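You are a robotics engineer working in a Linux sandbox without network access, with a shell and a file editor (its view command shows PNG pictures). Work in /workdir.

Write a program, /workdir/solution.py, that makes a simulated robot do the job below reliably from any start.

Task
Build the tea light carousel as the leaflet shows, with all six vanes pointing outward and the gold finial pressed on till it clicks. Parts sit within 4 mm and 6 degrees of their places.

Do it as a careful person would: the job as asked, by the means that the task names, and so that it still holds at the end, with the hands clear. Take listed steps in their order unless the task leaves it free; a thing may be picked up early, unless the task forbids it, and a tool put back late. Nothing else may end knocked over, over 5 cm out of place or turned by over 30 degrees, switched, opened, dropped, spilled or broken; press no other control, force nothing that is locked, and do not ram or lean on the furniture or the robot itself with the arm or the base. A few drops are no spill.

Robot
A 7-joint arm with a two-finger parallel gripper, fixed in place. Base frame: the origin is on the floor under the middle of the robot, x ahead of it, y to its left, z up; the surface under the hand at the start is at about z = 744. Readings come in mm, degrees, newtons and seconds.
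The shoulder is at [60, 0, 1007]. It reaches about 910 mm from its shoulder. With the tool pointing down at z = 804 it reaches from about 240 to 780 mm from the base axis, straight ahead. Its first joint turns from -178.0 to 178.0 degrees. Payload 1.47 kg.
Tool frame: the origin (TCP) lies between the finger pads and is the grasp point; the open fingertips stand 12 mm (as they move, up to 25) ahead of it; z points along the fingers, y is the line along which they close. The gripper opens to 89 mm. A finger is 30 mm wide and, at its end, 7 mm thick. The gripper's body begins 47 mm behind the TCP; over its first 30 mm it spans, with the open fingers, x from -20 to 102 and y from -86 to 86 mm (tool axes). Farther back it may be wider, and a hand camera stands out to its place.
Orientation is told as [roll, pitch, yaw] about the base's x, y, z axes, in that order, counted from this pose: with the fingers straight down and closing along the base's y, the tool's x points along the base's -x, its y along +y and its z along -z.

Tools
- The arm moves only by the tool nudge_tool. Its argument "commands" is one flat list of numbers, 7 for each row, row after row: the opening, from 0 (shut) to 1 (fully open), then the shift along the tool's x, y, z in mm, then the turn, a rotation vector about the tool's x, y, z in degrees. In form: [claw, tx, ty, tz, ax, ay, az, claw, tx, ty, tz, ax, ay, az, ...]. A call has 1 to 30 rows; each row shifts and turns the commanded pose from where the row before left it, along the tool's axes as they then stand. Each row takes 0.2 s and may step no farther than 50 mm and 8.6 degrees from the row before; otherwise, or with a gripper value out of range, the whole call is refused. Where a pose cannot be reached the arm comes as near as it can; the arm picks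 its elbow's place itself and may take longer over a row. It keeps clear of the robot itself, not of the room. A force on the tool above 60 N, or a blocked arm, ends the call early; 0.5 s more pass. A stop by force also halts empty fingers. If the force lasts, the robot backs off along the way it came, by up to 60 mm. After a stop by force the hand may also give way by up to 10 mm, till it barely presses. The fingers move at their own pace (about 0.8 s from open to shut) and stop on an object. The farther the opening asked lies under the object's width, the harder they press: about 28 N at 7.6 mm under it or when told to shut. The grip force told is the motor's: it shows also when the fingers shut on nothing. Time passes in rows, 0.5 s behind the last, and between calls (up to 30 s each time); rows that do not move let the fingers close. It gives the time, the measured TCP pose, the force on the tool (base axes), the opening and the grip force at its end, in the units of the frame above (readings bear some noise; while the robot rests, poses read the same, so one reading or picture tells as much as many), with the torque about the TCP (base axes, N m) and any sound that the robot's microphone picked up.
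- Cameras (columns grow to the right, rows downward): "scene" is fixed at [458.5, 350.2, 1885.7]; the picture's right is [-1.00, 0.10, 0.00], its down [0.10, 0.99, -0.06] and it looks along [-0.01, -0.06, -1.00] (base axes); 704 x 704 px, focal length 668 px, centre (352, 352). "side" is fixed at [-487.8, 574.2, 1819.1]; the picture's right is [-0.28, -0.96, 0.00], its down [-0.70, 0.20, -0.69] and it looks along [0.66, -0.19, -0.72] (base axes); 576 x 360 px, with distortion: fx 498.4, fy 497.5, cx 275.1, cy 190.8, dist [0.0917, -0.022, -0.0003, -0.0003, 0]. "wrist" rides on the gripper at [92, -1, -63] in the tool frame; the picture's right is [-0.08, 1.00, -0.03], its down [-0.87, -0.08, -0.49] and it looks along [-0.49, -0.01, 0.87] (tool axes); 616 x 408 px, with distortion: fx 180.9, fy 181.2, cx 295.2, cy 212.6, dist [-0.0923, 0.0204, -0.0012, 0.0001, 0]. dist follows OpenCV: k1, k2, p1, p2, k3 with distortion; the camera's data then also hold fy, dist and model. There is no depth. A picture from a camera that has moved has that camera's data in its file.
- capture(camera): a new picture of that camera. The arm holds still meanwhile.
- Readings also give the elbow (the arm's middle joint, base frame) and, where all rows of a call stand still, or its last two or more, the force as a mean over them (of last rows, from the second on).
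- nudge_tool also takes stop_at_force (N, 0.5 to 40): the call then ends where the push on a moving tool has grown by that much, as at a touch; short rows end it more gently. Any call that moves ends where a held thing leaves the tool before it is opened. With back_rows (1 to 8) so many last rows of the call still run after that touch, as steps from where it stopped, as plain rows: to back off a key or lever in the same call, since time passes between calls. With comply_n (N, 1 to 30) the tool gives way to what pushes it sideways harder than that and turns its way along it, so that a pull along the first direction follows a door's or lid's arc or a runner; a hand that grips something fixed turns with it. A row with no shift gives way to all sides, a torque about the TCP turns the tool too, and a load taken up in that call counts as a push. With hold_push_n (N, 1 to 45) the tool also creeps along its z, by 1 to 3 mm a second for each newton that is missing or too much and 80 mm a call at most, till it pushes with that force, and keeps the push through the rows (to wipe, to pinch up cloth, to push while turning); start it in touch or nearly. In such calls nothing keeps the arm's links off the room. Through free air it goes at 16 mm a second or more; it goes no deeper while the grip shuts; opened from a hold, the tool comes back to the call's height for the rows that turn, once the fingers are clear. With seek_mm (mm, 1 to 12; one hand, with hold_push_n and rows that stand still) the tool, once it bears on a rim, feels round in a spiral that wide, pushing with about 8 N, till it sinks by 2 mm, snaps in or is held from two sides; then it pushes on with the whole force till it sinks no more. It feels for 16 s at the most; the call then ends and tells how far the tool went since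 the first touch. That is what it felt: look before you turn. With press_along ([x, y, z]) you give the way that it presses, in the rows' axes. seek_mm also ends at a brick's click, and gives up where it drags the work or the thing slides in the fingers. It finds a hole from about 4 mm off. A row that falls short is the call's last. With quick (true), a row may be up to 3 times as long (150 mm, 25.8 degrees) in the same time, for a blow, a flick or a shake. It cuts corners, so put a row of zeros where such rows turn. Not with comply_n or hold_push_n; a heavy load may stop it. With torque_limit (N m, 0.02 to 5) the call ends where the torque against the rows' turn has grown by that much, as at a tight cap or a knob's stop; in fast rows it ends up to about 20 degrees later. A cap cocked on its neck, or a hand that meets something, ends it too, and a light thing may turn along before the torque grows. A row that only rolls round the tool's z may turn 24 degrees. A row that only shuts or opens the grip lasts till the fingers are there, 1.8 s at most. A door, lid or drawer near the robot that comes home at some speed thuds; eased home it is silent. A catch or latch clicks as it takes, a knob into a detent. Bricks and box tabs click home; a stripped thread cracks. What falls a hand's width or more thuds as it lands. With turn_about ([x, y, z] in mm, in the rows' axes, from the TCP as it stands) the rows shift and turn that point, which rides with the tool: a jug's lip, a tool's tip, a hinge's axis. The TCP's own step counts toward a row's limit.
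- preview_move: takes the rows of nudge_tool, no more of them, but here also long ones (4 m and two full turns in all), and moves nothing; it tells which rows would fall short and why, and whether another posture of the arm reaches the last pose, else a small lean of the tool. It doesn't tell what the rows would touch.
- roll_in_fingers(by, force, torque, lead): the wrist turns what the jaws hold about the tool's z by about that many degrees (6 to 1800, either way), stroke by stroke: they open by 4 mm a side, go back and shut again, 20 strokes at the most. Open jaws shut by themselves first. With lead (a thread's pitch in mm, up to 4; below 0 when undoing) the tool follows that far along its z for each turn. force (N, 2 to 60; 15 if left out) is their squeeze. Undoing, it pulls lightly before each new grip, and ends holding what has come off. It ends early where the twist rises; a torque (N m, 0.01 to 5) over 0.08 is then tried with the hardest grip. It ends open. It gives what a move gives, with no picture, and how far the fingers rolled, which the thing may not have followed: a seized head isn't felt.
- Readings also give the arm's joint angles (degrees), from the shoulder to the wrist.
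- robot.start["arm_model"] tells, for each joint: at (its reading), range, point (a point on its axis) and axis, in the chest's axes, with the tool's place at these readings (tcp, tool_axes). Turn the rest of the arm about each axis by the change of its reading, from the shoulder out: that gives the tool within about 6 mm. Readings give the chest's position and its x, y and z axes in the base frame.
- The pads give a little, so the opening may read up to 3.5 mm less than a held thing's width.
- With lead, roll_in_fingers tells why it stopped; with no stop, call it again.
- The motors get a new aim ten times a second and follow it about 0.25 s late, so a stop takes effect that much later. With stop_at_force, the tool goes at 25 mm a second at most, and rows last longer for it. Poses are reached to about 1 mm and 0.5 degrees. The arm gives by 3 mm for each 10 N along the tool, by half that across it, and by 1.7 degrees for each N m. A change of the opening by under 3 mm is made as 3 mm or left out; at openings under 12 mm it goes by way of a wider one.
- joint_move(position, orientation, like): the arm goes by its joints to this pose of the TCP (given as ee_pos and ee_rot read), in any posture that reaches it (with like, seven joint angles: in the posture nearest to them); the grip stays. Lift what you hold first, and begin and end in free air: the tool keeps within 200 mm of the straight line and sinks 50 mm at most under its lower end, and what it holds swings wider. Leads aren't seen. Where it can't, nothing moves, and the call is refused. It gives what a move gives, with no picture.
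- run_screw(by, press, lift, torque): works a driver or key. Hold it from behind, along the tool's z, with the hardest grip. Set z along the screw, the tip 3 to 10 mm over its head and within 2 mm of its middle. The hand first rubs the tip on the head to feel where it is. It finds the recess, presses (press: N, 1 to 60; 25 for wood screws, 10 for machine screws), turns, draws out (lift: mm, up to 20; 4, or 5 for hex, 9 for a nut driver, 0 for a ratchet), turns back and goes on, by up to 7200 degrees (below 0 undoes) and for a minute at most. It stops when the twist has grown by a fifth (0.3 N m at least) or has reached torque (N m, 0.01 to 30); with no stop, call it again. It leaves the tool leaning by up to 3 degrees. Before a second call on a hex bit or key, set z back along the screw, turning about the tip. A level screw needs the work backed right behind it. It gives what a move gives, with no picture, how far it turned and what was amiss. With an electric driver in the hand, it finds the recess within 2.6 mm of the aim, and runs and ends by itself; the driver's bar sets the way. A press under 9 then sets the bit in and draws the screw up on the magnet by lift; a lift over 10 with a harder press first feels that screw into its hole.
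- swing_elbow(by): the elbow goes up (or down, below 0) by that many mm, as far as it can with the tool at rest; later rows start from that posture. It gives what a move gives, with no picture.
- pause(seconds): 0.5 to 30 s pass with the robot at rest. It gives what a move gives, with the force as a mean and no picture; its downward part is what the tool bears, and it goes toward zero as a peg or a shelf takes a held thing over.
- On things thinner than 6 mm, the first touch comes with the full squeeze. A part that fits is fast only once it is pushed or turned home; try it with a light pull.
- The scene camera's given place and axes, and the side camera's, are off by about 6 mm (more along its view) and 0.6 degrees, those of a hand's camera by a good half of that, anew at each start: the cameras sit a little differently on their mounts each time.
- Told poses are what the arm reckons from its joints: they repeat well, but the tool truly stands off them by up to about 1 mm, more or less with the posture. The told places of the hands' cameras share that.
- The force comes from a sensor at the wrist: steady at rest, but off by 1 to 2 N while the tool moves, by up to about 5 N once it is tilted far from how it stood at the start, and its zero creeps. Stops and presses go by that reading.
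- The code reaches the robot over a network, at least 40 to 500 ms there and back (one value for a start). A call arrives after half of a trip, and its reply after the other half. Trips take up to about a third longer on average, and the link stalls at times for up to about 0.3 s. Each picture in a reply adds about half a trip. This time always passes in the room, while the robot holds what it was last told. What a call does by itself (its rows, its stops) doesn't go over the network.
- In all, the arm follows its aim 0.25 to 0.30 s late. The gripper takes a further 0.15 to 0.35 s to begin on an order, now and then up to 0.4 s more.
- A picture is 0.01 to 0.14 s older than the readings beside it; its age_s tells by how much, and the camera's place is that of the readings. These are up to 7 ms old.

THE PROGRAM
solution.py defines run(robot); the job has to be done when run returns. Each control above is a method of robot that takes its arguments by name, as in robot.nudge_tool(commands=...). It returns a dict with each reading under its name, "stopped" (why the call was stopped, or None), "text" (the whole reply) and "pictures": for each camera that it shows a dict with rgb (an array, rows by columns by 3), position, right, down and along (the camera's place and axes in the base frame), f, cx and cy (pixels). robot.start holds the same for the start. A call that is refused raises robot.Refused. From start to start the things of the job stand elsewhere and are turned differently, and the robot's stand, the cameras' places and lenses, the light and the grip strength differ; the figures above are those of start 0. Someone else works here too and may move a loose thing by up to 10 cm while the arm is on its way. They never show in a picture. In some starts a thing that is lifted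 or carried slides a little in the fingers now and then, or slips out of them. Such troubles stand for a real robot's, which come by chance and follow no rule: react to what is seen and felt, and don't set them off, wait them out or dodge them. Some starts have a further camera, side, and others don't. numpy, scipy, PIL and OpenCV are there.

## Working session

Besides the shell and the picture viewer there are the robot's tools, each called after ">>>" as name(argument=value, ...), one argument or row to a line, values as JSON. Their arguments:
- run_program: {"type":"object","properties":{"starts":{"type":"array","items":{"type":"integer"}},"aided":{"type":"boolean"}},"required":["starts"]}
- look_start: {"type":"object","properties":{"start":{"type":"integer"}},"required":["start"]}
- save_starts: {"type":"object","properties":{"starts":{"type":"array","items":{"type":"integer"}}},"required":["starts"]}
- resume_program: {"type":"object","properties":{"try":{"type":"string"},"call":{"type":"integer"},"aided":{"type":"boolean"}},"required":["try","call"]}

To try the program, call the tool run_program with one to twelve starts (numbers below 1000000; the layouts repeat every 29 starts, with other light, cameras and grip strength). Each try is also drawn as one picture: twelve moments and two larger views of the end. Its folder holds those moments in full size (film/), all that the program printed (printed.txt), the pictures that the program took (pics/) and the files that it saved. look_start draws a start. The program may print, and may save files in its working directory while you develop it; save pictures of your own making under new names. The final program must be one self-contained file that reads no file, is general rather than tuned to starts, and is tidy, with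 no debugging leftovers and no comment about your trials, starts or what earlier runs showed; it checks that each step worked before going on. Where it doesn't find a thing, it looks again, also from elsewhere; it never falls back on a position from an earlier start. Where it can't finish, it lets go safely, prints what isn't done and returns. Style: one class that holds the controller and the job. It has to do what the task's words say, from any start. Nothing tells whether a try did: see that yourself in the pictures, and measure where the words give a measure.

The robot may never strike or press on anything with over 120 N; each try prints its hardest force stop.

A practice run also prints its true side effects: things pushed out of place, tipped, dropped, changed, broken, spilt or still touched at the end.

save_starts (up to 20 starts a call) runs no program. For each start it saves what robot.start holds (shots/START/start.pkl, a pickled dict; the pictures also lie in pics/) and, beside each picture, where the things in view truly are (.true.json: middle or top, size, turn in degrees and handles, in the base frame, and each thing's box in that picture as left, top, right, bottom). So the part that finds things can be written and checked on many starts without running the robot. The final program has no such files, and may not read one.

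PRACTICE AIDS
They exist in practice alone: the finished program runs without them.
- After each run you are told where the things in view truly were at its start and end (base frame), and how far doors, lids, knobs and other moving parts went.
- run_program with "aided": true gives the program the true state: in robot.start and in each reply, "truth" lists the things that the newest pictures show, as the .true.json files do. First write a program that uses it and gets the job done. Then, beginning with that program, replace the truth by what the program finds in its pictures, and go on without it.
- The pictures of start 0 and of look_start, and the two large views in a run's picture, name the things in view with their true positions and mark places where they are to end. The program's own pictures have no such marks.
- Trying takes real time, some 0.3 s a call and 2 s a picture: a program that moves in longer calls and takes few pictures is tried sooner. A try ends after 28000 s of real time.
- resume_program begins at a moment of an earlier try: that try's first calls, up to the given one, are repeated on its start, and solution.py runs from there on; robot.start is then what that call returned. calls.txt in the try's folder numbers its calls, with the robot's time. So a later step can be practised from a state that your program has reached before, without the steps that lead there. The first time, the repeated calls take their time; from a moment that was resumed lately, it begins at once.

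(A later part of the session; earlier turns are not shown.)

```bash
cd /workdir; cat dev/job3.py | head -420
```

```text
    # ---- Planning ----

    @cached_property
    def grasps_of_vanes(self):
        return vane_grasps(self.kinds["vane"].shape)

    def grasps(self, name, pose):
        return self.grasps_of_vanes if name == "vane" else round_grasps(name, self.scale, pose.R[2, 2])

    def free_swings(self, vane):
        """The swinging grasps that push a vane into nothing. An upright one stands in a hole and cannot swing."""
        grasps = swinging_grasps(vane.kind.shape, vane.pose) if vane.pose.R[2, 2] < 0.98 else ()
        return [grasp for grasp in grasps if self.intrusion(vane, vane.pose @ grasp.swing) < 1]

    def seat_pose(self, name, slot):
        seat = STEPS[name]
        turned = Pose(R=rz(360 * slot / self.kinds[name].count))
        return self.the(seat.bearer).pose @ turned @ Pose(self.scale * np.array([seat.orbit, 0, seat.height]))

    def free_slots(self, name):
        return sorted(set(range(self.kinds[name].count)) - {thing.slot for thing in self.all(name)})

    @staticmethod
    def spins(name, grasp):
        """The grasp, turned about the part's axis in all the ways that come to the same."""
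        return [grasp._replace(pose=Pose(R=rz(a)) @ grasp.pose) for a in range(0, 360, 15 if name in ROUND else 360)]

    def plan_placing(self, name, grasp, least=1.0):
        """The cost, slot and tool pose of the best way to seat a part held by that grasp.

        Far slots go first, while there is room, and no peg of the turntable is left on the far side."""
        ways, options = [], []
        for slot, spun in product(self.free_slots(name), self.spins(name, grasp)):
            seat = self.seat_pose(name, slot)
            pose, outward = seat.raised(grasp.short) @ spun.pose, unit(seat.p - self.arm.shoulder)
            cost = -(seat.p - self.the(STEPS[name].bearer).pose.p) @ (outward * [1, 1, 0]) / 10
            if name == "turntable":
                cost = (wrap(azimuth_of((pose @ grasp.pose.inv()).R[:, 0]) - azimuth_of(outward) - 45, 90) / 12) ** 2
            ways.append((slot, pose))
            options.append((pose, grasp.width + RELEASE, cost))
        cost, index = self.choose(options, lift=STEPS[name].depth * self.scale + 40, least=least)
        return (cost, *ways[index]) if index is not None else (cost, None, None)

    def plan_picking(self, thing, for_seating=True):
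        """The cost and the grasp of the best way to pick a thing up, so that it can also be seated if asked."""
        grasps = [grasp for grasp in self.grasps(thing.name, thing.pose) if grasp.firm or not for_seating]
        if thing.name == "vane" and not for_seating:
            grasps += self.free_swings(thing)
        ways = [(number, spun) for number, grasp in enumerate(grasps) for spun in self.spins(thing.name, grasp)]
        poses = [thing.pose @ grasp.pose for _, grasp in ways]
        costs = [grasp.cost + apart(pose, self.tool)[1] / 300 for pose, (_, grasp) in zip(poses, ways)]

        @lru_cache(maxsize=None)
        def placing(number):
            return self.plan_placing(thing.name, grasps[number])[0] if for_seating else 0

        cost, index = self.choose([(pose, grasp.opening, cost) for pose, (_, grasp), cost in zip(poses, ways, costs)],
                                  thing, further=lambda index: placing(ways[index][0]))
        return cost, None if index is None else ways[index][1]

    # ---- Handling ----

    def approach(self, thing, for_seating):
        """Brings the open fingers over a thing and looks at it from two places.

        Gives the grasp (None if there is none), whether it allows seating, and the pictures."""
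        views = []
        while True:
            for direct in (True, False) if for_seating else (False,):
                grasp = self.plan_picking(thing, direct)[1]
                if grasp:
                    break
            if grasp:
                over, self.opening = above(thing.pose @ grasp.pose, 65), grasp.opening
                distance, angle = apart(over, self.tool)
            if views and (not grasp or distance < 20 and angle < 8):
                return grasp, direct, views
            if len(views) > 2:
                self.travel(over)
                return grasp, direct, views
            if not grasp:
                over = self.viewpoint(thing.middle, 190, azimuth_of(thing.middle - self.arm.shoulder), -25)
                if not over:
                    raise Trouble(f"the {thing.name} cannot be reached")
            if not views:
                views.append(self.look_from_beside(over))
            self.travel(over)
            views.append(self.look())
            if not self.recognise(thing, views):
                self.miss(thing)
            self.check_neighbours(thing, views[-1])

    def grip(self, thing, grasp, views):
        """Comes down on a thing, looks once more and shuts the fingers on it."""
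        self.glide(above(thing.pose @ grasp.pose, 65), above(thing.pose @ grasp.pose, 20), pace=15)
        views, tilt = views[-2:] + [self.look()], {"vane": 2.5, "spindle": 0.7}.get(thing.name, 0.1)
        result = fit(views, thing.kind.shape, thing.pose, [2, 2, 0.8, tilt, tilt, 2], self.blockers(thing))
        if result.supports[-1] < 0.2:
            self.miss(thing)
        thing.move_to(result.pose)
        pose = thing.pose @ grasp.pose
        if not self.feel((above(pose, 16), 4), (above(pose, 4), 4), (pose, 1.5)):
            if apart(pose, self.tool)[0] > 3.5:
                raise Trouble(f"the fingers met something on their way to the {thing.name}")
        for opening in grasp.width + GENTLY if thing.name == "tea light" else [0]:
            self.set_fingers(opening)
            if opening < grasp.width and self.reply["grip_force"] > 1.2:
                break
        least = min(grasp.width / 2, 6) if thing.name == "vane" else grasp.width - 7
        if not least < self.width < grasp.width + 3.5 or self.reply["grip_force"] < 1.2:
            self.set_fingers(grasp.opening)
            raise Trouble(f"the fingers missed the {thing.name}")

    def pick(self, thing, grasp, views):
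        self.grip(thing, grasp, views)
        if grasp.swing:
            thing.move_to(thing.pose @ grasp.swing)
            grasp = grasp._replace(width=self.width)
        self.held, self.grasp, self.in_hand, self.hold = thing, grasp, self.tool.inv() @ thing.pose, None
        if thing.name == "vane" and 8 < self.width < 2.1 * STEM_HALF * self.scale:
            self.in_hand = squared(self.in_hand)
        self.look_at_hold()
        if thing.name == "spindle" and thing.pose.R[2, 2] > 0.9:
            self.feel((self.aim.shifted((SPINDLE_FOOT + 3) * thing.pose.R[:, 2]), 4), force=15)
        self.glide(self.aim.raised(45), pace=6)

    def let_go(self, opening, rise):
        self.held = None
        self.set_fingers(opening)
        self.glide(above(self.aim, 15), above(self.aim, rise), pace=12)

    def carrying(self, target, like):
        """The tool pose that brings the held part to a target; a round part stays turned as in the pose like."""
        if self.held.name in ROUND:
            R = target.R.T @ like.R @ self.in_hand.R
            target = target @ Pose(R=rz(azimuth_of([R[0, 0] + R[1, 1], R[1, 0] - R[0, 1]])))
        return target @ self.in_hand.inv()

    def place(self):
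        """Seats the held part and checks that it sits there."""
        thing, seat = self.held, STEPS[self.held.name]
        bearer, depth = self.the(seat.bearer), seat.depth * self.scale
        held_as = self.grasp._replace(pose=self.in_hand.inv(), short=self.grasp.short + 1)
        _, slot, planned = self.plan_placing(thing.name, held_as, least=0.1)
        if planned is None:
            raise Trouble(f"there is no room to seat the {thing.name} as it is held")

        def over(height, aside=(0, 0)):
            return beside(self.carrying(self.seat_pose(thing.name, slot) @ Pose(height * UP), planned), *aside)

        self.travel(over(depth + 40))
        for asides in SEARCH:
            views = []
            for pose in list(self.lookouts(bearer, over(depth + 40))):
                self.glide(over(depth + 40), pose, pace=25)
                views.append(self.look_at_hold())
            self.measure_bearer(bearer, views)
            self.glide(over(depth + 40), pace=25)
            if not self.feel((over(depth + 7), 5), force=6):
                raise Trouble(f"the {thing.name} met something over its seat")
            self.measure_bearer(bearer, views + [self.look_at_hold()])
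            if any(self.insert(partial(over, aside=aside), depth) for aside in asides):
                break
        else:
            raise Trouble(f"the {thing.name} did not go in")
        seated, left = over(0) @ self.in_hand, (self.tool.p - over(0).p)[2]
        self.let_go(self.grasp.width + RELEASE, depth + 40)
        self.check_seat(thing, seated, left)

    def insert(self, over, depth):
        """Lowers the held part by feel, slowly at the mouth and at the bottom. Tells whether it went in."""
        def left():
            return (self.tool.p - over(0).p)[2]

        end = self.grasp.short or -2
        legs = [(over(depth + 3), 2), (over(max(depth - 5, end)), 1.2)]
        if depth > end + 15:
            legs.append((over(end + 6), 5))
        if not self.feel(*legs, (over(end), 1.5)) and end + 4.5 < left() < depth - 2:
            self.feel((over(end), 1.5), force=9)
        enough = 3 if self.held.name == "vane" else max(0.62 * depth, min(depth - 10, 25), self.grasp.short + 2)
        if left() < enough:
            return True
        self.glide(self.aim.raised(3), over(depth + 4), pace=8)
        return False

    def check_seat(self, thing, seated, left):
        """Looks whether a part that was let go so far above its seat now sits there; if not, it stays a loose one."""
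        bearer = self.the(STEPS[thing.name].bearer)
        thing.move_to(seated.raised(max(left, 0)))
        views = [self.look(), self.look_from_beside(self.aim)]
        if bearer.name in ("turntable", "hub"):
            bearer.riders.append(thing)
            try:
                self.measure_bearer(bearer, views)
            finally:
                bearer.riders.remove(thing)
            seats = [self.seat_pose(thing.name, slot) for slot in self.free_slots(thing.name)]
            seated = min(seats, key=lambda seat: apart(seat, thing.pose)[0])
        fits = [fit(views, thing.kind.shape, seated.raised(height), [1.5, 1.5, 1.5, 4, 4, 4], self.blockers(thing))
                for height in np.arange(0, max(left, 0) + 4, 3)]
        result = best((each.support - 0.01 * (each.pose.p - seated.p)[2], each) for each in fits)[1]
        thing.move_to(result.pose)
        self.report("  seat", result.support, (seated.inv() @ result.pose).p, turn_of(seated.R.T @ result.pose.R))  #D
        if result.support > 0.3:
            self.count_as_built(thing)

    def slot_under(self, thing):
        """The free slot that a part is in line with, the seat's pose and the part's height over it."""
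        for slot in self.free_slots(thing.name):
            seat = self.seat_pose(thing.name, slot)
            if thing.name in ROUND:
                seat = seat @ Pose(R=rz(azimuth_of(seat.R.T @ thing.pose.R[:, 0])))
            off, tilt = seat.inv()(thing.pose.p), apart(seat, thing.pose)[1]
            if np.hypot(*off[:2]) < 4 and off[2] > -4 and tilt < 12:
                return slot, seat, off[2] + 0.3 * tilt * (thing.name == "tea light")
        return None, None, np.inf

    def count_as_built(self, thing):
        """Counts a part as built in if it sits in a free slot. Tells whether it does."""
        slot, seat, height = self.slot_under(thing)
        if height < (0.75 * STEPS["finial"].depth if thing.name == "finial" else 3.4):
            thing.move_to(seat)
            thing.bearer, thing.slot = self.the(STEPS[thing.name].bearer), slot
            thing.bearer.riders.append(thing)
        return thing.bearer is not None

    def push_home(self, thing, grasp, views):
        """Grips a part that sticks part way in its seat and pushes it down; a pull might take its bearer along."""
        seat = self.slot_under(thing)[1]
        self.grip(thing, grasp, views)
        self.feel((self.aim.raised((seat.p - thing.pose.p)[2] - 2), 1.2), force=10)
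        self.let_go(grasp.width + RELEASE, 60)
        self.check_seat(thing, seat, (thing.pose.p - seat.p)[2])

    def room_around(self, thing, points):
        """How far points are from the table's edge and from each other thing, up to 100 mm."""
        gaps = [other.distance(points, np.zeros(len(points)), 100) for other in self.things if other is not thing]
        return np.array([self.inside_table(points.mean(0)) - 20, *gaps])

    def intrusion(self, thing, pose):
        """How much deeper than now a thing would get into the room of another if it were at a pose."""
        now, then = (np.minimum(self.room_around(thing, each(thing.kind.shape.edges[::5, 0])), 3) for each in (thing.pose, pose))
        return (now - then).max()

    def free_spots(self):
        """Some roomy places on the table, in easy reach."""
        scored = []
        for azimuth, distance in product(range(-110, 111, 4), range(340, 601, 30)):
            spot = (self.arm.shoulder + distance * toward(azimuth)) * [1, 1, 0] + self.level * UP
            room = self.room_around(self.held, spot[None]).min()
            if room > 40:
                scored.append((abs(distance - 480) / 6 + np.linalg.norm(spot - self.tool.p) / 25 - room, spot))
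        spots = []
        for _, spot in sorted(scored, key=lambda each: each[0]):
            if all(np.linalg.norm(spot - other) > 60 for other in spots):
                spots.append(spot)
        return spots[:6]

    @staticmethod
    def ways_to_put_down(kind):
        """How a part may be let go over the table and how it then lies; those that leave it upright come first.

        A part that the hand cannot turn far enough is let go aslant, so that it tips the rest of the way."""
        rests = [rest for rest in kind.rests if kind.grounded(rest).p[2] > rest.p[2] - 3]
        aslant = {"vane": product([0], (35, 42, 50, 58, 66, 72), [-30]), "spindle": product([0], (80, 70, 60, 50), [0])}
        ways = [(rest.raised(height), rest) for height in ((0, 10) if kind.name == "vane" else [0]) for rest in rests]
        for height, pitch, roll in product(range(0, 71, 14), (30, 54), [0]) if kind.name in DISCS else aslant.get(kind.name, ()):
            ways.append((kind.grounded(resting(0, pitch, roll)).raised(height), rests[0]))
        return sorted(ways, key=lambda way: -round(way[1].R[2, 2]))

    def put_down(self):
        """Lays the held part on a free spot, turned so that it is easy to pick up again."""
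        thing, kind, opening = self.held, self.held.kind, min(self.grasp.width + 34, FULL_OPENING)
        ways = self.ways_to_put_down(kind)
        outline = kind.centred(ways[-1][1])(kind.shape.edges[::7, 0])
        places = [Pose(spot, rz(yaw)) for spot in self.free_spots() for yaw in range(0, 360, 15)]
        places = [place for place in places if self.room_around(thing, place(outline)).min() > 15]

        def tool_poses(rest, grasp):
            upright = min(self.spins(thing.name, grasp), key=lambda spun: (rest @ spun.pose).R[2, 2])
            return [(place @ kind.centred(rest) @ upright.pose).raised(2) for place in places]

        for offered, rest in ways if places else ():
            easiest = min(self.grasps(thing.name, rest), key=lambda grasp: grasp.cost + 12 * tool_poses(rest, grasp)[0].R[2, 2])
            later, poses = tool_poses(rest, easiest), tool_poses(offered, self.grasp._replace(pose=self.in_hand.inv()))
            costs = self.arm.solve([pose.p for pose in later], [pose.R for pose in later])[1] + np.arange(len(later)) / 100
            index = self.choose([(pose, opening, cost) for pose, cost in zip(poses, costs)],
                                further=lambda index: min(self.choose([(later[index], easiest.opening, 0)])[0], 30))[1]
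            if index is not None:
                break
        else:
            raise Trouble(f"there is no room to put the {thing.name} down")
        self.travel(poses[index].raised(65))
        self.feel((poses[index].raised(8), 5), (poses[index].raised(-2), 1.5), force=3)
        thing.move_to(places[index] @ kind.centred(rest))
        self.let_go(opening, 65)

    def pushes(self, thing):
        """Pushes for which a part has room, each with the pose that it leads to; the most promising first.

        A vane that is pushed at an end only goes along its length."""
        axis, scored = azimuth_of(thing.pose.R[:, 2 if thing.name in ROUND else 0]), []
        for angle in range(0, 360, 15):
            way = drift = toward(axis + angle)
            if thing.name == "vane" and abs(wrap(angle, 180)) < 40:
                drift = toward(axis) * (toward(axis) @ way) ** 3
            for length in (54, 108, 162) if angle % 180 == 0 else [54]:
                poses = between(thing.pose, thing.pose.shifted(length * drift), 18)
                intrusion, end = max(self.intrusion(thing, pose) for pose in poses), poses[-1]
                cost = length / 10 + intrusion + (np.linalg.norm(end.p - self.arm.shoulder) / 100 - 5.5) ** 2
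                cost += 2 * self.failures * self.chance.random() - self.room_around(thing, end.p[None]).min() / 3
                if intrusion < 15:
                    scored.append((cost, (length * way, end)))
        return [push for _, push in sorted(scored, key=lambda each: each[0])]

    def can_grip_at(self, thing, pose):
        was = thing.pose
        thing.move_to(pose)
        grasp = self.plan_picking(thing, False)[1]
        thing.move_to(was)
        return grasp is not None

    def plan_pushing(self, thing, shift):
        """Where the shut fingertips come down behind a part and where they end, if they have room.

        They aim at a vane's stem, which stands highest."""
        target, heading = thing.pose([5, 0, 0]) if thing.name == "vane" else thing.middle, azimuth_of(shift)
        frame, ends, options = Pose(target * [1, 1, 0], rz(heading)), [], []
        x, y, z = (frame.inv() @ thing.pose)(thing.kind.shape.edges[:, 0]).T
        for aside, turned in product((-9, 0, 9), range(0, 360, 45)):
            rear = x[np.abs(y - aside) < 15].min()
            height = max(z[(np.abs(y - aside) < 15) & (x < rear + 8)].mean() - 8, z.min() + 3, self.level + 3)
            for lean, back in product((20, 0, -15, -30, -45), (12, 25, 45)):
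                tip = frame @ Pose([rear - back, aside, height + abs(lean) / 4], hand(turned, lean)) @ Pose(-tip_ahead(0) * UP)
                options.append((tip, abs(aside) / 4 + abs(lean) / 10 + abs(wrap(turned - 90, 180)) / 20 + back / 20))
                ends.append(tip.shifted(shift + (back - 7) * unit(shift)))

        def on_the_way(index):
            return max(self.choose([(pose, 0, 0)], thing)[0] for pose in between(options[index][0], ends[index], 25))

        at_end = self.arm.solve([end.p for end in ends], [end.R for end in ends])[1]
        index = self.choose([(tip, 0, cost + more) for (tip, cost), more in zip(options, at_end)], further=on_the_way)[1]
        return None if index is None else (options[index][0], ends[index])

    def best_push(self, thing):
        """The first push that can be made and frees the part, or else the first that can be made."""
        paths = []
        for shift, pose in self.pushes(thing):
            if path := self.plan_pushing(thing, shift):
                if self.can_grip_at(thing, pose):
                    self.result = pose  #D
                    return path
                self.result = self.result if paths else pose  #D
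                paths.append(path)
        if not paths:
            raise Trouble(f"the {thing.name} cannot be reached")
        return paths[0]

    def push_clear(self, thing):
        """Pushes a part that cannot be gripped where it lies to a better place, and finds it again."""
        (start, end), self.opening = self.best_push(thing), 0
        self.travel(start.raised(65))
        if self.feel((start.raised(20), 5), (start, 2.5)):
            self.feel((end, 4), force=8)
        self.glide(self.aim.shifted(8 * unit(start.p - end.p)), self.aim.raised(65), pace=12, exactly=False)
        self.things.remove(thing)
        self.survey([thing.name])

    def press_finial(self):
        """Presses the finial's ball with the shut fingertips, harder and harder, until it clicks."""
        finial = self.the("finial")
        ball = finial.pose([0, 0, (FINIAL_TOP - BALL_RADIUS) * self.scale])
        outward = azimuth_of(ball - self.arm.shoulder)
        options = []
        for turned, lean in product(range(0, 360, 15), (0, 8, -8)):
            pose = Pose(ball, hand(outward + turned, lean)) @ Pose(-(tip_ahead(0) + BALL_RADIUS * self.scale) * UP)
            options.append((pose, 0, abs(wrap(turned, 180)) / 20 + abs(lean) / 4 + apart(pose, self.tool)[1] / 200))
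        index = self.choose(options, finial)[1]
        if index is None:
            raise Trouble("the finial cannot be reached")
        pose, self.opening = options[index][0], 0
        self.travel(pose.raised(35))
        if self.feel((pose.raised(5), 5), (pose.raised(-6), 1.2), force=3):
            raise Trouble("the finial is not on the hub")
        for force in (10, 18, 26, 34, 40, 45):
            if not self.clicked:
                self.follow([self.aim] * 6, hold_push_n=force, press_along=(-UP @ self.aim.R).tolist())
        self.follow([self.aim.raised(by) for by in (10, 20, 30, 45, 45, 45)])
        self.aim = self.tool
        if not self.clicked:
            raise Trouble("the finial did not click")

    def spindle_lean(self):
        """Where the hub stands off the base's axis, by a look from two sides."""
        base, hub, views = self.the("base"), self.the("hub"), []
        for turned in (-60, 60):
            self.travel(self.viewpoint(hub.middle, 220, azimuth_of(base.pose.p - self.arm.shoulder) + turned, -10) or self.aim)
            views.append(self.look())
        for bearer in (base, hub):
            self.measure_bearer(bearer, views)
        self.report("  lean", hub.pose.p - base.pose.p)  #D
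        return (hub.pose.p - base.pose.p) * [1, 1, 0]

    def straighten(self):
        """The first vanes tip the spindle in its socket. To right it, the fingers close loosely round the finial's ball."""
        finial, off, width = self.the("finial"), self.spindle_lean(), 2 * BALL_RADIUS * self.scale + 1
        ball = [*self.the("base").pose.p[:2], finial.pose.p[2] + (FINIAL_TOP - BALL_RADIUS) * self.scale]
        options = [(Pose(ball, hand(azimuth_of(off) + 90 + turned, lean)) @ Pose((5 - tip_ahead(width)) * UP), width + 18,
                    abs(wrap(turned, 180)) / 5 + abs(lean) / 5) for turned, lean in product(range(0, 360, 15), (0, 10, -10))]
        index = self.choose(options, finial, least=4)[1] if np.linalg.norm(off) > 1.5 else None
        if index is not None:
            pose, self.opening, _ = options[index]
            self.travel(pose.raised(45))
            if not self.feel((pose.raised(20), 5), (pose, 2.5), force=3):
                raise Trouble("the fingers met something on their way to the finial")
            for opening in (width + 8, width + 4, width):
                self.set_fingers(opening)
            self.let_go(width + 10, 45)
```

```bash
cd /workdir; sed -n 420,560p dev/job3.py
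```

```text
            self.let_go(width + 10, 45)
            off = self.spindle_lean()
        if np.linalg.norm(off) > 3:
            raise Trouble("the spindle still leans")
        self.upright = True

    def turn_needed(self, name, point):
        """The least turn of a part's bearer that brings a free slot round toward a point."""
        axis = self.the(STEPS[name].bearer).pose.p
        return min((wrap(azimuth_of(point - axis) - azimuth_of(self.seat_pose(name, slot).p - axis))
                    for slot in self.free_slots(name)), key=abs)

    def turn_bearer(self, name, angle):
        """Turns the turntable by a tree or the hub by a vane, by 50 degrees at most."""
        bearer = self.the(STEPS[name].bearer)
        rider = min((thing for thing in bearer.riders if thing.name == name), key=self.reach_to)
        grasp, _, views = self.approach(rider, False)
        if not grasp:
            raise Trouble(f"the {bearer.name} cannot be turned")
        self.grip(rider, grasp, views)
        hold = bearer.pose.inv() @ self.aim
        self.follow([bearer.pose @ Pose(R=rz(a)) @ hold for a in np.linspace(0, np.clip(angle, -50, 50), 20)], stop_at_force=8)
        bearer.move_to(self.aim @ hold.inv())
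        self.let_go(grasp.width + RELEASE, 65)

    # ---- The job ----

    def reach_to(self, thing):
        return np.linalg.norm(thing.middle - self.arm.shoulder)

    def off_base(self, thing):
        base = self.the("base")
        return np.hypot(*(thing.middle - base.middle)[:2]) - base.kind.shape.radius

    def within_reach(self, name):
        """Whether a free slot can be reached with one of the usual grasps."""
        grasps = sorted((grasp for grasp in self.grasps(name, Pose()) if grasp.firm), key=lambda grasp: grasp.cost)
        return any(np.isfinite(self.plan_placing(name, grasp)[0]) for grasp in grasps[:20])

    def build_in(self, name):
        """Brings one part of that name nearer to its place.

        One on or next to the carousel goes first. Far vanes go before near ones, as the fan will bar the way to them."""
        if self.held:
            return self.place() if self.grasp.firm else self.put_down()
        if len(self.all(name)) < self.kinds[name].count and self.failures < 2 or not self.loose(name):
            raise Trouble(f"a {name} was not found")
        order = -1 if name == "vane" else 1
        loose = sorted(self.loose(name), key=lambda thing: (min(self.off_base(thing), 70), order * self.reach_to(thing)))
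        astray = self.off_base(loose[0]) < 0
        can_turn = name in ("tree", "vane") and len(loose) < len(self.all(name))
        if can_turn and not astray and not self.within_reach(name):
            return self.turn_bearer(name, self.turn_needed(name, self.arm.shoulder))
        thing = loose[0 if astray else max(self.failures - 1, 0) % len(loose)]
        grasp, direct, views = self.approach(thing, True)
        if self.count_as_built(thing):
            return None
        if not grasp:
            under_vanes = can_turn and name == "vane" and self.off_base(thing) < 60
            angle = self.turn_needed(name, thing.pose.p) if under_vanes else 0
            return self.turn_bearer(name, angle) if abs(angle) > 12 else self.push_clear(thing)
        if name != "tea light" and self.slot_under(thing)[2] < STEPS[name].depth * self.scale - 2:
            return self.push_home(thing, grasp, views)
        self.pick(thing, grasp, views)
        return self.place() if direct else self.put_down()

    def next_part(self):
        return next(filter(self.free_slots, STEPS), None)

    def next_step(self):
        """The words for the first step that is not done, and its action."""
        if not self.calibrated:
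            return "finding the base", self.prepare
        if not self.free_slots("finial") and not self.clicked:
            return "pressing the finial on", self.press_finial
        if name := self.next_part():
            return f"{name} ({len(self.free_slots(name))} to go)", partial(self.build_in, name)
        return None if self.upright else ("setting the spindle upright", self.straighten)

    def prepare(self):
        self.things = []
        self.survey(TALL)
        self.check_tall_things()
        self.calibrate()
        self.things = self.all("base")
        self.survey(self.kinds)
        self.check_tall_things()
        self.calibrated = True

    def check_tall_things(self):
        """The arm does not come down before it knows what stands in its way, unless that cannot be found at all."""
        for name in TALL if self.failures < 4 else ():
            self.the(name)

    def recover(self):
        """Draws the hand back, puts down what it holds and looks at the table afresh."""
        with suppress(*TROUBLES):
            self.feel((above(self.aim, 50), 5), force=12)
        if self.held:
            with suppress(*TROUBLES):
                self.put_down()
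        if self.calibrated and not self.held:
            with suppress(*TROUBLES):
                self.survey([self.next_part() or "base"])

    def withdraw(self):
        """Lowers what is still held till it touches, lets go and parks the arm."""
        if self.held:
            with suppress(*TROUBLES):
                self.feel((self.aim.raised(self.level - self.aim.p[2]), 3), force=3)
                self.let_go(self.grasp.opening, 65)
        for pose in self.parking_places():
            with suppress(*TROUBLES):
                return self.travel(pose)

    def run(self):
        tries, failures = Counter(), Counter()
        while step := self.next_step():
            words, action = step
            tries[words] += 1
            self.failures = failures[words]
            if tries[words] + failures[words] > TRIES:
                print(f"Not done: {words} and the steps after it.")
                break
            try:
                action()
            except TROUBLES as trouble:
                print(f"{words}: {trouble}.")
                self.failures = failures[words] = failures[words] + 1
                self.recover()
        self.withdraw()
```

```bash
cd /workdir; cat dev/job2.py
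```

```text
    # ---- Seeing ----

    def look(self, camera="wrist"):
        view = View(self.robot.capture(camera=camera)["pictures"][camera])
        if camera == "wrist":
            self.tool = view.pose @ self.camera.inv()
        view = view.moved(view.pose @ self.mounts[camera])
        view.robot = [(gripper_shape(round(self.width)), self.tool)]
        return view

    def look_from_beside(self, pose):
        """A wrist picture from a clear place next to a tool pose, for a second line of sight."""
        options = [(beside(pose, ahead, across).raised(higher), self.opening, abs(ahead) / 40 + higher / 40)
                   for ahead, across in ((0, 60), (0, -60), (60, 0), (-60, 0)) for higher in (0, 30, 80)]
        index = self.choose(options, lift=0, least=20)[1]
        self.travel(pose if index is None else options[index][0])
        return self.look()

    def blockers(self, thing, but=()):
        """What may hide a thing."""
        return [(other.kind.shape, other.pose) for other in self.things if other not in (thing, self.held, *but)
                and np.linalg.norm(other.middle - thing.middle) < other.kind.shape.radius + thing.kind.shape.radius + 120]

    def hidden_by_robot(self, view, posture):
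        points, _, axes = self.arm.forward(posture)
        centres, radii = self.arm.balls(posture)
        gripper = Pose(points[0, -1], axes[0])([[0, 0, -50], self.camera.p])
        return view.balls_mask(np.vstack([centres, gripper]), np.r_[radii + 15, 95, 45])

    def parking_places(self):
        """Folded poses to either side, first the one that hides less of the table from the scene camera."""
        view = View(self.robot.start["pictures"]["scene"])
        table = view.table_mask()
        ahead = azimuth_of(view.on_level([np.argwhere(table).mean(0)[::-1]], self.level)[0] - self.arm.shoulder)
        places = []
        for azimuth in np.clip([ahead - 80, ahead + 80], -95, 95):
            pose = Pose(self.arm.shoulder + 265 * toward(azimuth) + 80 * UP, hand(azimuth, 20))
            posture = self.arm.solve(pose.p, pose.R)[0][0]
            places.append(((table & self.hidden_by_robot(view, posture)).sum(), pose))
        return [pose for _, pose in sorted(places, key=lambda scored: scored[0])]

    def viewpoint(self, point, distance, azimuth, lean):
        """A clear pose, near the one asked for, from which the wrist camera looks at a point."""
        options = []
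        for turned, leaned, farther in product((0, -20, 20, -45, 45), (0, -12, 12), (0, 40, 90, 150)):
            R = hand(azimuth + turned, lean + leaned)
            pose = Pose(point - R @ self.camera([0, 0, distance + farther]), R)
            options.append((pose, self.opening, abs(turned) / 30 + abs(leaned) / 15 + farther / 50))
        index = self.choose(options, lift=0, least=25)[1]
        return None if index is None else options[index][0]

    def overviews(self):
        """Pictures of the table, each with the mask of what the robot hides, from one place after another."""
        for pose in self.parking_places():
            self.travel(pose)
            view = self.look("scene")
            rim = cv2.convexHull(cv2.findNonZero(view.table_mask().astype(np.uint8)))[:, 0]
            self.table = view.on_level(rim, self.level)[:, :2].astype(np.float32)
            yield view, self.hidden_by_robot(view, self.joints)
        sights = [(base.middle + 60 * toward(azimuth), 240, azimuth, 10)
                  for base in self.all("base") for azimuth in azimuth_of(base.pose.p) + np.array([-140, -40, 40, 140])]
        sights += [((self.arm.shoulder + radius * toward(azimuth)) * [1, 1, 0] + self.level * UP, 380, azimuth, -25)
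                   for azimuth, radius in product(range(-100, 101, 40), (380, 640))]
        for sight in sights:
            pose = self.viewpoint(*sight) if self.inside_table(sight[0]) > -50 else None
            if pose:
                self.travel(pose)
                view = self.look()
                yield view, view.gripper_mask(3)

    def inside_table(self, point):
        return cv2.pointPolygonTest(self.table, (float(point[0]), float(point[1])), True)

    def survey(self, wanted):
        """Finds what has moved or is not known yet; for the wanted kinds it looks all over the table."""
        for count, (view, hidden) in enumerate(self.overviews()):
            if count == 0 and self.all("base"):
                self.track_base(view)
                self.track_vanes(view, hidden)
                self.things = [thing for thing in self.things if thing.bearer or thing is self.held
                               or thing.name == "base" or not view.lacks(thing, hidden, 0.45)]
            self.read_table(view, hidden)
            if all(len(self.all(name)) == self.kinds[name].count for name in (wanted if count else self.kinds)):
                break

    def track_base(self, view):
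        base = self.the("base")
        score, pose = view.slide(base.kind, base.pose, view.paints["red"], 130)
        if score > 0.3 and apart(pose, base.pose)[0] > 8:
            base.move_to(view.best_turn(base.kind, pose, ()))
            base.seen_close = False

    def track_vanes(self, view, hidden):
        """Follows the hub by its vanes, should it have spun, and forgets a vane that is no longer on it."""
        vanes = [vane for vane in self.all("vane") if vane.bearer]
        for hub in self.all("hub") if vanes else ():
            scored = []
            for angle in range(0, 360, 3):
                pose = hub.pose @ Pose(R=rz(angle))
                shares = [view.share(vane.kind, pose @ hub.pose.inv() @ vane.pose, hidden) for vane in vanes]
                scored.append((np.nan_to_num(shares, nan=0.6).mean() + 0.12 * (angle == 0), pose))
            hub.move_to(best(scored)[1])
        for vane in vanes:
            if view.lacks(vane, hidden, 0.3):
                vane.bearer.riders.remove(vane)
                self.things.remove(vane)

    def unexplained(self, view, kind, but=None):
        """The mask of a picture without the known things that could be taken for one of a kind."""
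        free = np.ones(view.size[::-1], bool)
        for thing in self.things:
            solids, grow = thing.kind.shape.solids, 2
            if thing.name in ("base", "turntable", "hub", "rack", "block") and thing.kind.paint != kind.paint:
                solids, grow = [solid for solid in solids if {solid.paint, kind.paint} <= {"gold", "wood"}], 1
            if thing is not but:
                free &= ~view.covered_by(solids, thing.pose, grow)
        return free

    def read_table(self, view, hidden):
        """Adds the missing things that a picture shows. With a holder, the wooden parts are read anew."""
        table = view.table_mask()
        for kind in self.kinds.values():
            paint = view.paints[kind.paint] * ~hidden * (True if kind.name in ("leaflet", "spindle") else table)
            while len(self.all(kind.name)) < kind.count:
                pose = self.likeliest(view, kind, paint * self.unexplained(view, kind), hidden)
                if not pose:
                    break
                if kind.name in ("rack", "block"):
                    self.things = [thing for thing in self.things if thing.kind.paint != "wood" or thing.seen_close]
                reaches = (5, 4, 3, 2, 1.5) if kind.name == "leaflet" else (2, 1.5, 1)
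                self.things.append(Thing(kind, fit([view], kind.shape, pose, [3, 3, 0.01, 0.01, 0.01, 3], reaches=reaches).pose))

    def likeliest(self, view, kind, likeness, hidden):
        """The likeliest pose for a kind of thing, if there is one; after failures less will do."""
        scored = []
        for score, pose in view.search(kind, likeness, self.level):
            if kind.name == "vane" and pose.R[2, 2] > 0.99:
                score += 0.15 if self.over_rack(pose) else -1
            if kind.name in (*DISCS, "spindle") and pose.R[2, 2] < 0.5 and not (self.failures and kind.name == self.next_part()):
                continue
            if score > (0.45 if self.failures < 3 else 0.28) and not (kind.name == "spindle" and pose.R[2, 2] > 0.9):
                scored.append((score - 0.1 * (abs(pose.R[2, 2] - kind.rests[0].R[2, 2]) > 0.5), pose))
        for block in self.all("block") if kind.name == "spindle" else ():
            if view.slide(kind, block.pose @ kind.rests[0], likeness, 3)[0] > 0.2:
                scored.append((2, block.pose @ kind.rests[0]))
        if self.calibrated and kind.name == self.next_part():
            seats = [self.seat_pose(kind.name, slot) for slot in self.free_slots(kind.name)]
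            scored += [(0.5, seat) for seat in seats if view.share(kind, seat, hidden) > 0.65]
        scored = [(score - 0.5 * self.mirages_at(kind, pose), pose) for score, pose in scored if self.mirages_at(kind, pose) < 2]
        return best(scored)[1] if scored else None

    def mirages_at(self, kind, pose):
        """How often a close look has found no such thing there."""
        return sum(name == kind.name and np.linalg.norm(middle - pose(kind.shape.middle)) < 15 for name, middle in self.mirages)

    def miss(self, thing):
        self.mirages.append((thing.name, thing.middle))
        if not thing.bearer and thing.name != "base":
            self.things.remove(thing)
        raise Trouble(f"a {thing.name} is not where it was seen")

    def over_rack(self, pose):
        return any((np.abs(rack.pose.inv()(pose.p)[:2]) < [150, 14]).all() for rack in self.all("rack"))

    def sight_base(self, view, guess):
        """The base's pose from one picture alone: first by its red patch, then by all its edges."""
        kind, blockers = self.kinds["base"], self.blockers(self.the("base"))
        disc = Shape(kind.shape.solids[:1], creases=False)
        pose = view.slide(kind, guess, view.paints["red"], 50)[1]
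        pose = fit([view.painted("red")], disc, pose, [9, 9, 9, 0.3, 0.3, 0.01], blockers, reaches=(12, 9, 7, 5, 3, 2)).pose
        pose = view.best_turn(kind, pose, blockers)
        starts = [pose.shifted(share * (pose.p - view.at) + drop * view.R[:, 1]) for share in (-0.03, -0.015, 0, 0.015)
                  for drop in (-2, 0)]
        return max((fit([view], kind.shape, start, [9, 9, 9, 3, 3, 3], blockers) for start in starts),
                   key=lambda result: result.support)

    def calibrate(self):
        """Looks at the base from all round, for the wrist camera's mount, the kit's size and the table's height."""
        base, sights = self.the("base"), []
        outward = azimuth_of(base.pose.p - self.arm.shoulder)
        for turned, lean, distance in ((-135, 20, 220), (-75, -10, 330), (-25, 20, 210), (0, -25, 240), (50, 0, 360),
                                       (90, 25, 220), (140, -5, 230)):
            pose = self.viewpoint(base.middle, distance, outward + turned, lean)
            if pose:
                self.travel(pose)
                view = self.look()
                sight = self.sight_base(view, base.pose)
                if sight.support > 0.4:
                    sights.append((view.pose, sight))
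        if len(sights) < 4:
            raise Trouble("the base was not seen well enough")
        first = sights[0][1].pose

        def unpack(x):
            return Pose(x[:3], turn(x[3:6])), Pose(first.p + x[6:9], rz(azimuth_of(first.R[:, 0]) + x[9])), 1 + x[10] / 100

        def miss(expected, sight):
            quarters = np.round(azimuth_of((expected.R.T @ sight.pose.R)[:, 0]) / 90)
            twist = np.r_[expected.p - sight.pose.p, turn_of(expected.R @ rz(90 * quarters) @ sight.pose.R.T)]
            spread = sight.covariance + np.diag([0.3, 0.3, 0.3, 0.08, 0.08, 0.08]) ** 2
            return np.linalg.solve(np.linalg.cholesky(spread), twist)

        def misses(x):
            mount, pose, growth = unpack(x)
            out = [x[:6] / [4, 4, 5, 0.4, 0.4, 0.4]]
            for camera, sight in sights:
                seen = (camera @ mount).inv() @ pose
                out.append(miss(camera @ Pose(seen.p / growth, seen.R), sight))
            return np.concatenate(out)

        result = least_squares(misses, least_squares(misses, np.zeros(11)).x, loss="cauchy", f_scale=2.5)
        if (np.abs(result.fun[6:]).reshape(-1, 6).max(1) < 5).sum() < 4:
            raise Trouble("the sights of the base do not agree")
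        self.mounts["wrist"], pose, growth = unpack(result.x)
        self.scale *= growth
        self.kinds = make_kinds(self.scale)
        for thing in self.things:
            thing.kind = self.kinds[thing.name]
            if thing is not base:
                thing.move_to(thing.pose.shifted(pose.p - base.pose.p))
        base.move_to(pose)
        base.seen_close, self.level = True, pose.p[2]
        self.travel(self.parking_places()[0])
        view = self.look("scene")
        seen = view.slide(base.kind, pose, view.paints["red"], 40)[1]
        seen = fit([view], base.kind.shape, seen, [20, 20, 20, 0.01, 0.01, 1], self.blockers(base)).pose
        self.mounts["scene"] = self.mounts["scene"] @ view.pose.inv() @ pose @ seen.inv() @ view.pose

    def ways_to_lie(self, thing, rests, turns):
        """For each of some ways in which a loose part may lie at its place: poses, turned by some angles."""
        heading = azimuth_of(thing.pose.R[:, 2 if thing.name in ROUND else 0])
        floor = self.level + BASE_TOP * self.scale * (self.off_base(thing) < 0)
        for rest in rests:
            if rest.p[2] < 25 or rest in thing.kind.slants or thing.name == "vane" and self.over_rack(thing.pose):
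                yield [Pose([*thing.middle[:2], floor], rz(heading + turned)) @ thing.kind.centred(rest)
                       for turned in (turns if abs(rest.R[2, 2]) < 0.9999 else [0])]

    def sunk(self, points):
        """How deep points lie in the table or in the base."""
        base = self.the("base")
        return max(self.level - points[:, 2].min(), -base.kind.shape.solids[0].distance(base.pose.inv()(points)).min())

    def which_way_up(self, kind, pose, views):
        """A part's pose, turned over if a tea light's wick does not show, or if a vane's peg shows on the other side."""
        def wood_at_peg(pose):
            stem, peg, blade = kind.shape.solids
            masks = [view.covered_by([peg], pose, 0) & ~view.covered_by([stem, blade], pose, 1) for view in views]
            return sum((view.paints["wood"][mask & ~view.gripper_mask(2)] - 0.25).sum() for view, mask in zip(views, masks))

        if kind.name == "vane":
            turned = pose @ Pose(R=rx(180))
            return turned if wood_at_peg(turned) > wood_at_peg(pose) + 12 and self.sunk(turned(kind.shape.corners)) < 6 else pose
        if kind.name != "tea light":
            return pose
        wick = lathe([(2, 15 * self.scale), (2, 19 * self.scale)], "grey")
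        toward_eye, away = sorted((pose, pose @ resting(2 * kind.shape.middle[2], roll=180)), key=lambda each: -each.inv()(views[-1].at)[2])
        votes = [view.is_plain(wick, toward_eye) for view in views if unit(toward_eye.inv()(view.at))[2] > 0.35]
        return toward_eye if False in votes else away if True in votes else pose

    def recognise(self, thing, views, reach=30, least=0.38):
        """Finds a thing in close pictures, near where it was seen. Tells whether it is there.

        With two pictures it is also found where it lies or leans on something."""
        kind, blockers = thing.kind, self.blockers(thing)
        likeness = {view: np.where(self.unexplained(view, kind, thing) & ~view.gripper_mask(1),
                                   view.paints[kind.paint], np.float32(0.3)) for view in views}

        def judged(pose, spread):
            if thing.name in ROUND and kind.period:
                pose = views[-1].best_turn(kind, fit(views, kind.shape, pose, spread, blockers).pose, blockers)
            result = fit(views, kind.shape, pose, spread, blockers, reaches=(4, 3, 2, 1.5, 1, 1))
            colour = np.mean([view.slide(kind, result.pose, likeness[view], 0)[0] for view in views])
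            sunk = np.clip(self.sunk(result.pose(kind.shape.corners)) - 4, 0, 10) if loose else 0
            return result.support + 0.3 * colour - 0.15 * (spread is LEANING) - 0.03 * sunk, result.pose

        def triangulated(pose):
            other, face = views[-2].slide(kind, pose, likeness[views[-2]], 40)[1], np.vstack(kind.face(pose)).mean(0)
            rays = np.stack([unit(views[-1].at - pose(face)), unit(other(face) - views[-2].at)], 1)
            return pose.shifted(np.clip(np.linalg.pinv(rays)[0] @ (other.p - pose.p), -25, 90) * rays[:, 0])

        def slid(poses):
            return best(views[-1].slide(kind, pose, likeness[views[-1]], reach) for pose in poses)[1]

        loose = thing.name in STEPS and not thing.bearer
        scored = [judged(thing.pose, spread) for spread in (SLIDING, LEANING)[:len(views)]]
        scored.append(judged(slid([thing.pose]), SLIDING))
        if loose and not (thing.name in ROUND and abs(thing.pose.R[2, 2]) > 0.999):
            scored += [judged(slid(poses), SLIDING) for poses in self.ways_to_lie(thing, kind.rests, range(-12, 13, 3))]
        if loose and len(views) > 1 and best(scored)[0] < 0.8:
            for rests, spread in ((kind.rests, SLIDING), (kind.slants, LEANING)):
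                for pose in map(slid, self.ways_to_lie(thing, rests, range(0, 360, 6))):
                    scored += [judged(pose, spread), judged(triangulated(pose), LEANING)]
            for roll in (0, 180) if thing.name == "vane" else (0,):
                scored.append(judged(best(scored)[1] @ Pose(R=rx(roll)), LEANING))
        score, pose = best(scored)
        self.score = score  #D
        if score > least:
            thing.move_to(self.which_way_up(kind, pose, views) if loose and len(views) > 1 else pose)
            thing.seen_close = True
        return score > least

    def check_neighbours(self, thing, view):
        """Looks whether the things round one are still in their places, and makes those more exact."""
        for other in self.things:
            near = np.linalg.norm(other.middle - thing.middle) < other.kind.shape.radius + 110
            if not near or other.bearer or other is thing or other.name == "leaflet":
                continue
            if view.shows(other.pose(other.kind.shape.corners)).mean() < 0.7:
                continue
            gone = view.lacks(other, view.gripper_mask(3), 0.1) and not self.mirages_at(other.kind, other.pose)
            if gone and not any(shape.hides(pose.inv()([other.middle]), pose.inv()(view.at), 8)[0] for shape, pose in self.blockers(other)):
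                self.miss(other)
            if not other.seen_close:
                self.recognise(other, [view], reach=12, least=0.7)

    def look_at_hold(self):
        """Takes a picture and updates how the held part sits in the fingers.

        The part counts as slid when a new pose suits this picture better and the hold's first picture worse."""
        view, shape = self.look(), self.held.kind.shape
        self.held.move_to(self.tool @ self.in_hand)
        now = view.behind(self.blockers(self.held)).within(self.tool)
        first, pose = self.hold = self.hold or (now, self.in_hand)
        result = fit([first, now], shape, self.in_hand, [0.3, 0.8, 0.3, 0.8, 0.5, 0.8], prior=pose)
        shown, unhindered = (len(shape.seen_edges(pose, now, blockers)) for blockers in (now.robot, now.robot[:1]))
        if first is not now and shown > min(0.85 * unhindered, 50):
            ray = unit((pose(shape.middle) - now.at) * [1, 0, 1])
            across, spread = ry(90) @ ray, np.diag([0, 0.5, 0, 1, 6, 1])
            spread[:3, 0], spread[:3, 2] = 4 * across, 0.6 * ray
            starts = [Pose(slid * across, ry(tipped)) @ result.pose for slid in (-6, -3, 0, 3, 6) for tipped in (-6, 0, 6)]
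            fits = [fit([now], shape, start, spread, prior=pose, reaches=(4, 3, 2, 1.5, 1, 1)) for start in starts]
            for slid in range(6, 49, 6) if self.held.name == "spindle" else ():
                spread[:3, :3], spread[4, 4] = pose.R * [0.7, 0.7, 4], 0.7
                fits.append(fit([now], shape, result.pose @ Pose(-slid * UP), spread, reaches=(4, 3, 2, 1.5, 1, 1)))
            changes = [(each, min(sum(apart(each.pose, pose)), 12)) for each in fits]
            free, change = max(changes, key=lambda pair: pair[0].support - 0.006 * pair[1])
            gain = fit([first, now], shape, free.pose, [1] * 6, reaches=(1,)).supports - result.supports
            if gain[1] > 0.06 + 0.008 * change and gain[1] - gain[0] > 0.2:
                result, self.hold = free, (now, free.pose)
            self.gain = gain, result.supports[-1]  #D
            if result.supports[-1] < 0.15:
                raise Trouble(f"the {self.held.name} sits badly in the fingers")
        self.in_hand = result.pose
        return view.behind([(shape, self.tool @ self.in_hand)])

    def lookouts(self, bearer, over):
        """Clear poses to either side of a tool pose, from which the hand and its load hide the least of the bearer."""
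        shape, blockers, camera = bearer.with_riders(), self.blockers(bearer, bearer.riders), self.hold[0]
        least = min(8, self.least_gap(over, self.joints) - 0.5)

        def clear(pose):
            way = self.straight(over, pose)
            return way and self.is_clear(way, least)

        def merit(pose):
            hand_and_load = [(gripper_shape(round(self.width)), pose), (self.held.kind.shape, pose @ self.in_hand)]
            seen = shape.seen_edges(bearer.pose, camera.moved(pose @ camera.pose), hand_and_load + blockers)
            return len(seen) * (120 + abs((pose.p - over.p) @ over.R[:, 1]) - (pose.p - over.p)[2])

        for side in (1, -1):
            poses = [beside(over, ahead, side * across).raised(higher)
                     for ahead, across, higher in product((-40, 0, 40), (0, 30, 60), (0, 25))]
            yield next(filter(clear, sorted(poses, key=merit, reverse=True)), over)

    def measure_bearer(self, bearer, views):
        """Updates the pose of a built-in part that takes the next one; it has some play and may have spun."""
        kind, shape, blockers = bearer.kind, bearer.with_riders(), self.blockers(bearer, bearer.riders)
        tilt = 0.6 if bearer.bearer else 0.05

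        def fitted(pose):
            height = self.seat_pose(bearer.name, 0).p[2] if bearer.bearer else self.level
            upright = Pose([*pose.p[:2], height], rz(azimuth_of(pose.R[:, 0])))
            return fit(views, shape, pose, [2, 2, 0.3, tilt, tilt, 3 if kind.period else 0.01], blockers, upright,
                       reaches=(4, 3, 2, 1.5, 1, 1))

        def doubt(result):
            spun = azimuth_of(results[0].pose.R.T @ result.pose.R[:, 0])
            return 0 if result is results[0] else 0.3 if abs(spun) > 30 and abs(wrap(spun, kind.period)) < 4 else 0.05

        results = [fitted(bearer.pose)]
        if results[0].supports.max() < 0.5:
            results += [fitted(bearer.pose.shifted(4 * toward(azimuth))) for azimuth in range(0, 360, 60)]
        if kind.period and len(views) < 3:
            pose = max(results, key=lambda each: each.supports.sum()).pose
            results += [fitted(view.best_turn(kind, pose, blockers, shape if bearer.bearer else None)) for view in views]
        result = max(results, key=lambda each: each.supports.sum() - doubt(each))
        self.gain = result.supports  #D
        if result.supports.max() < 0.3:
            raise Trouble(f"the {bearer.name} is not where it was")
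        bearer.move_to(result.pose)
```

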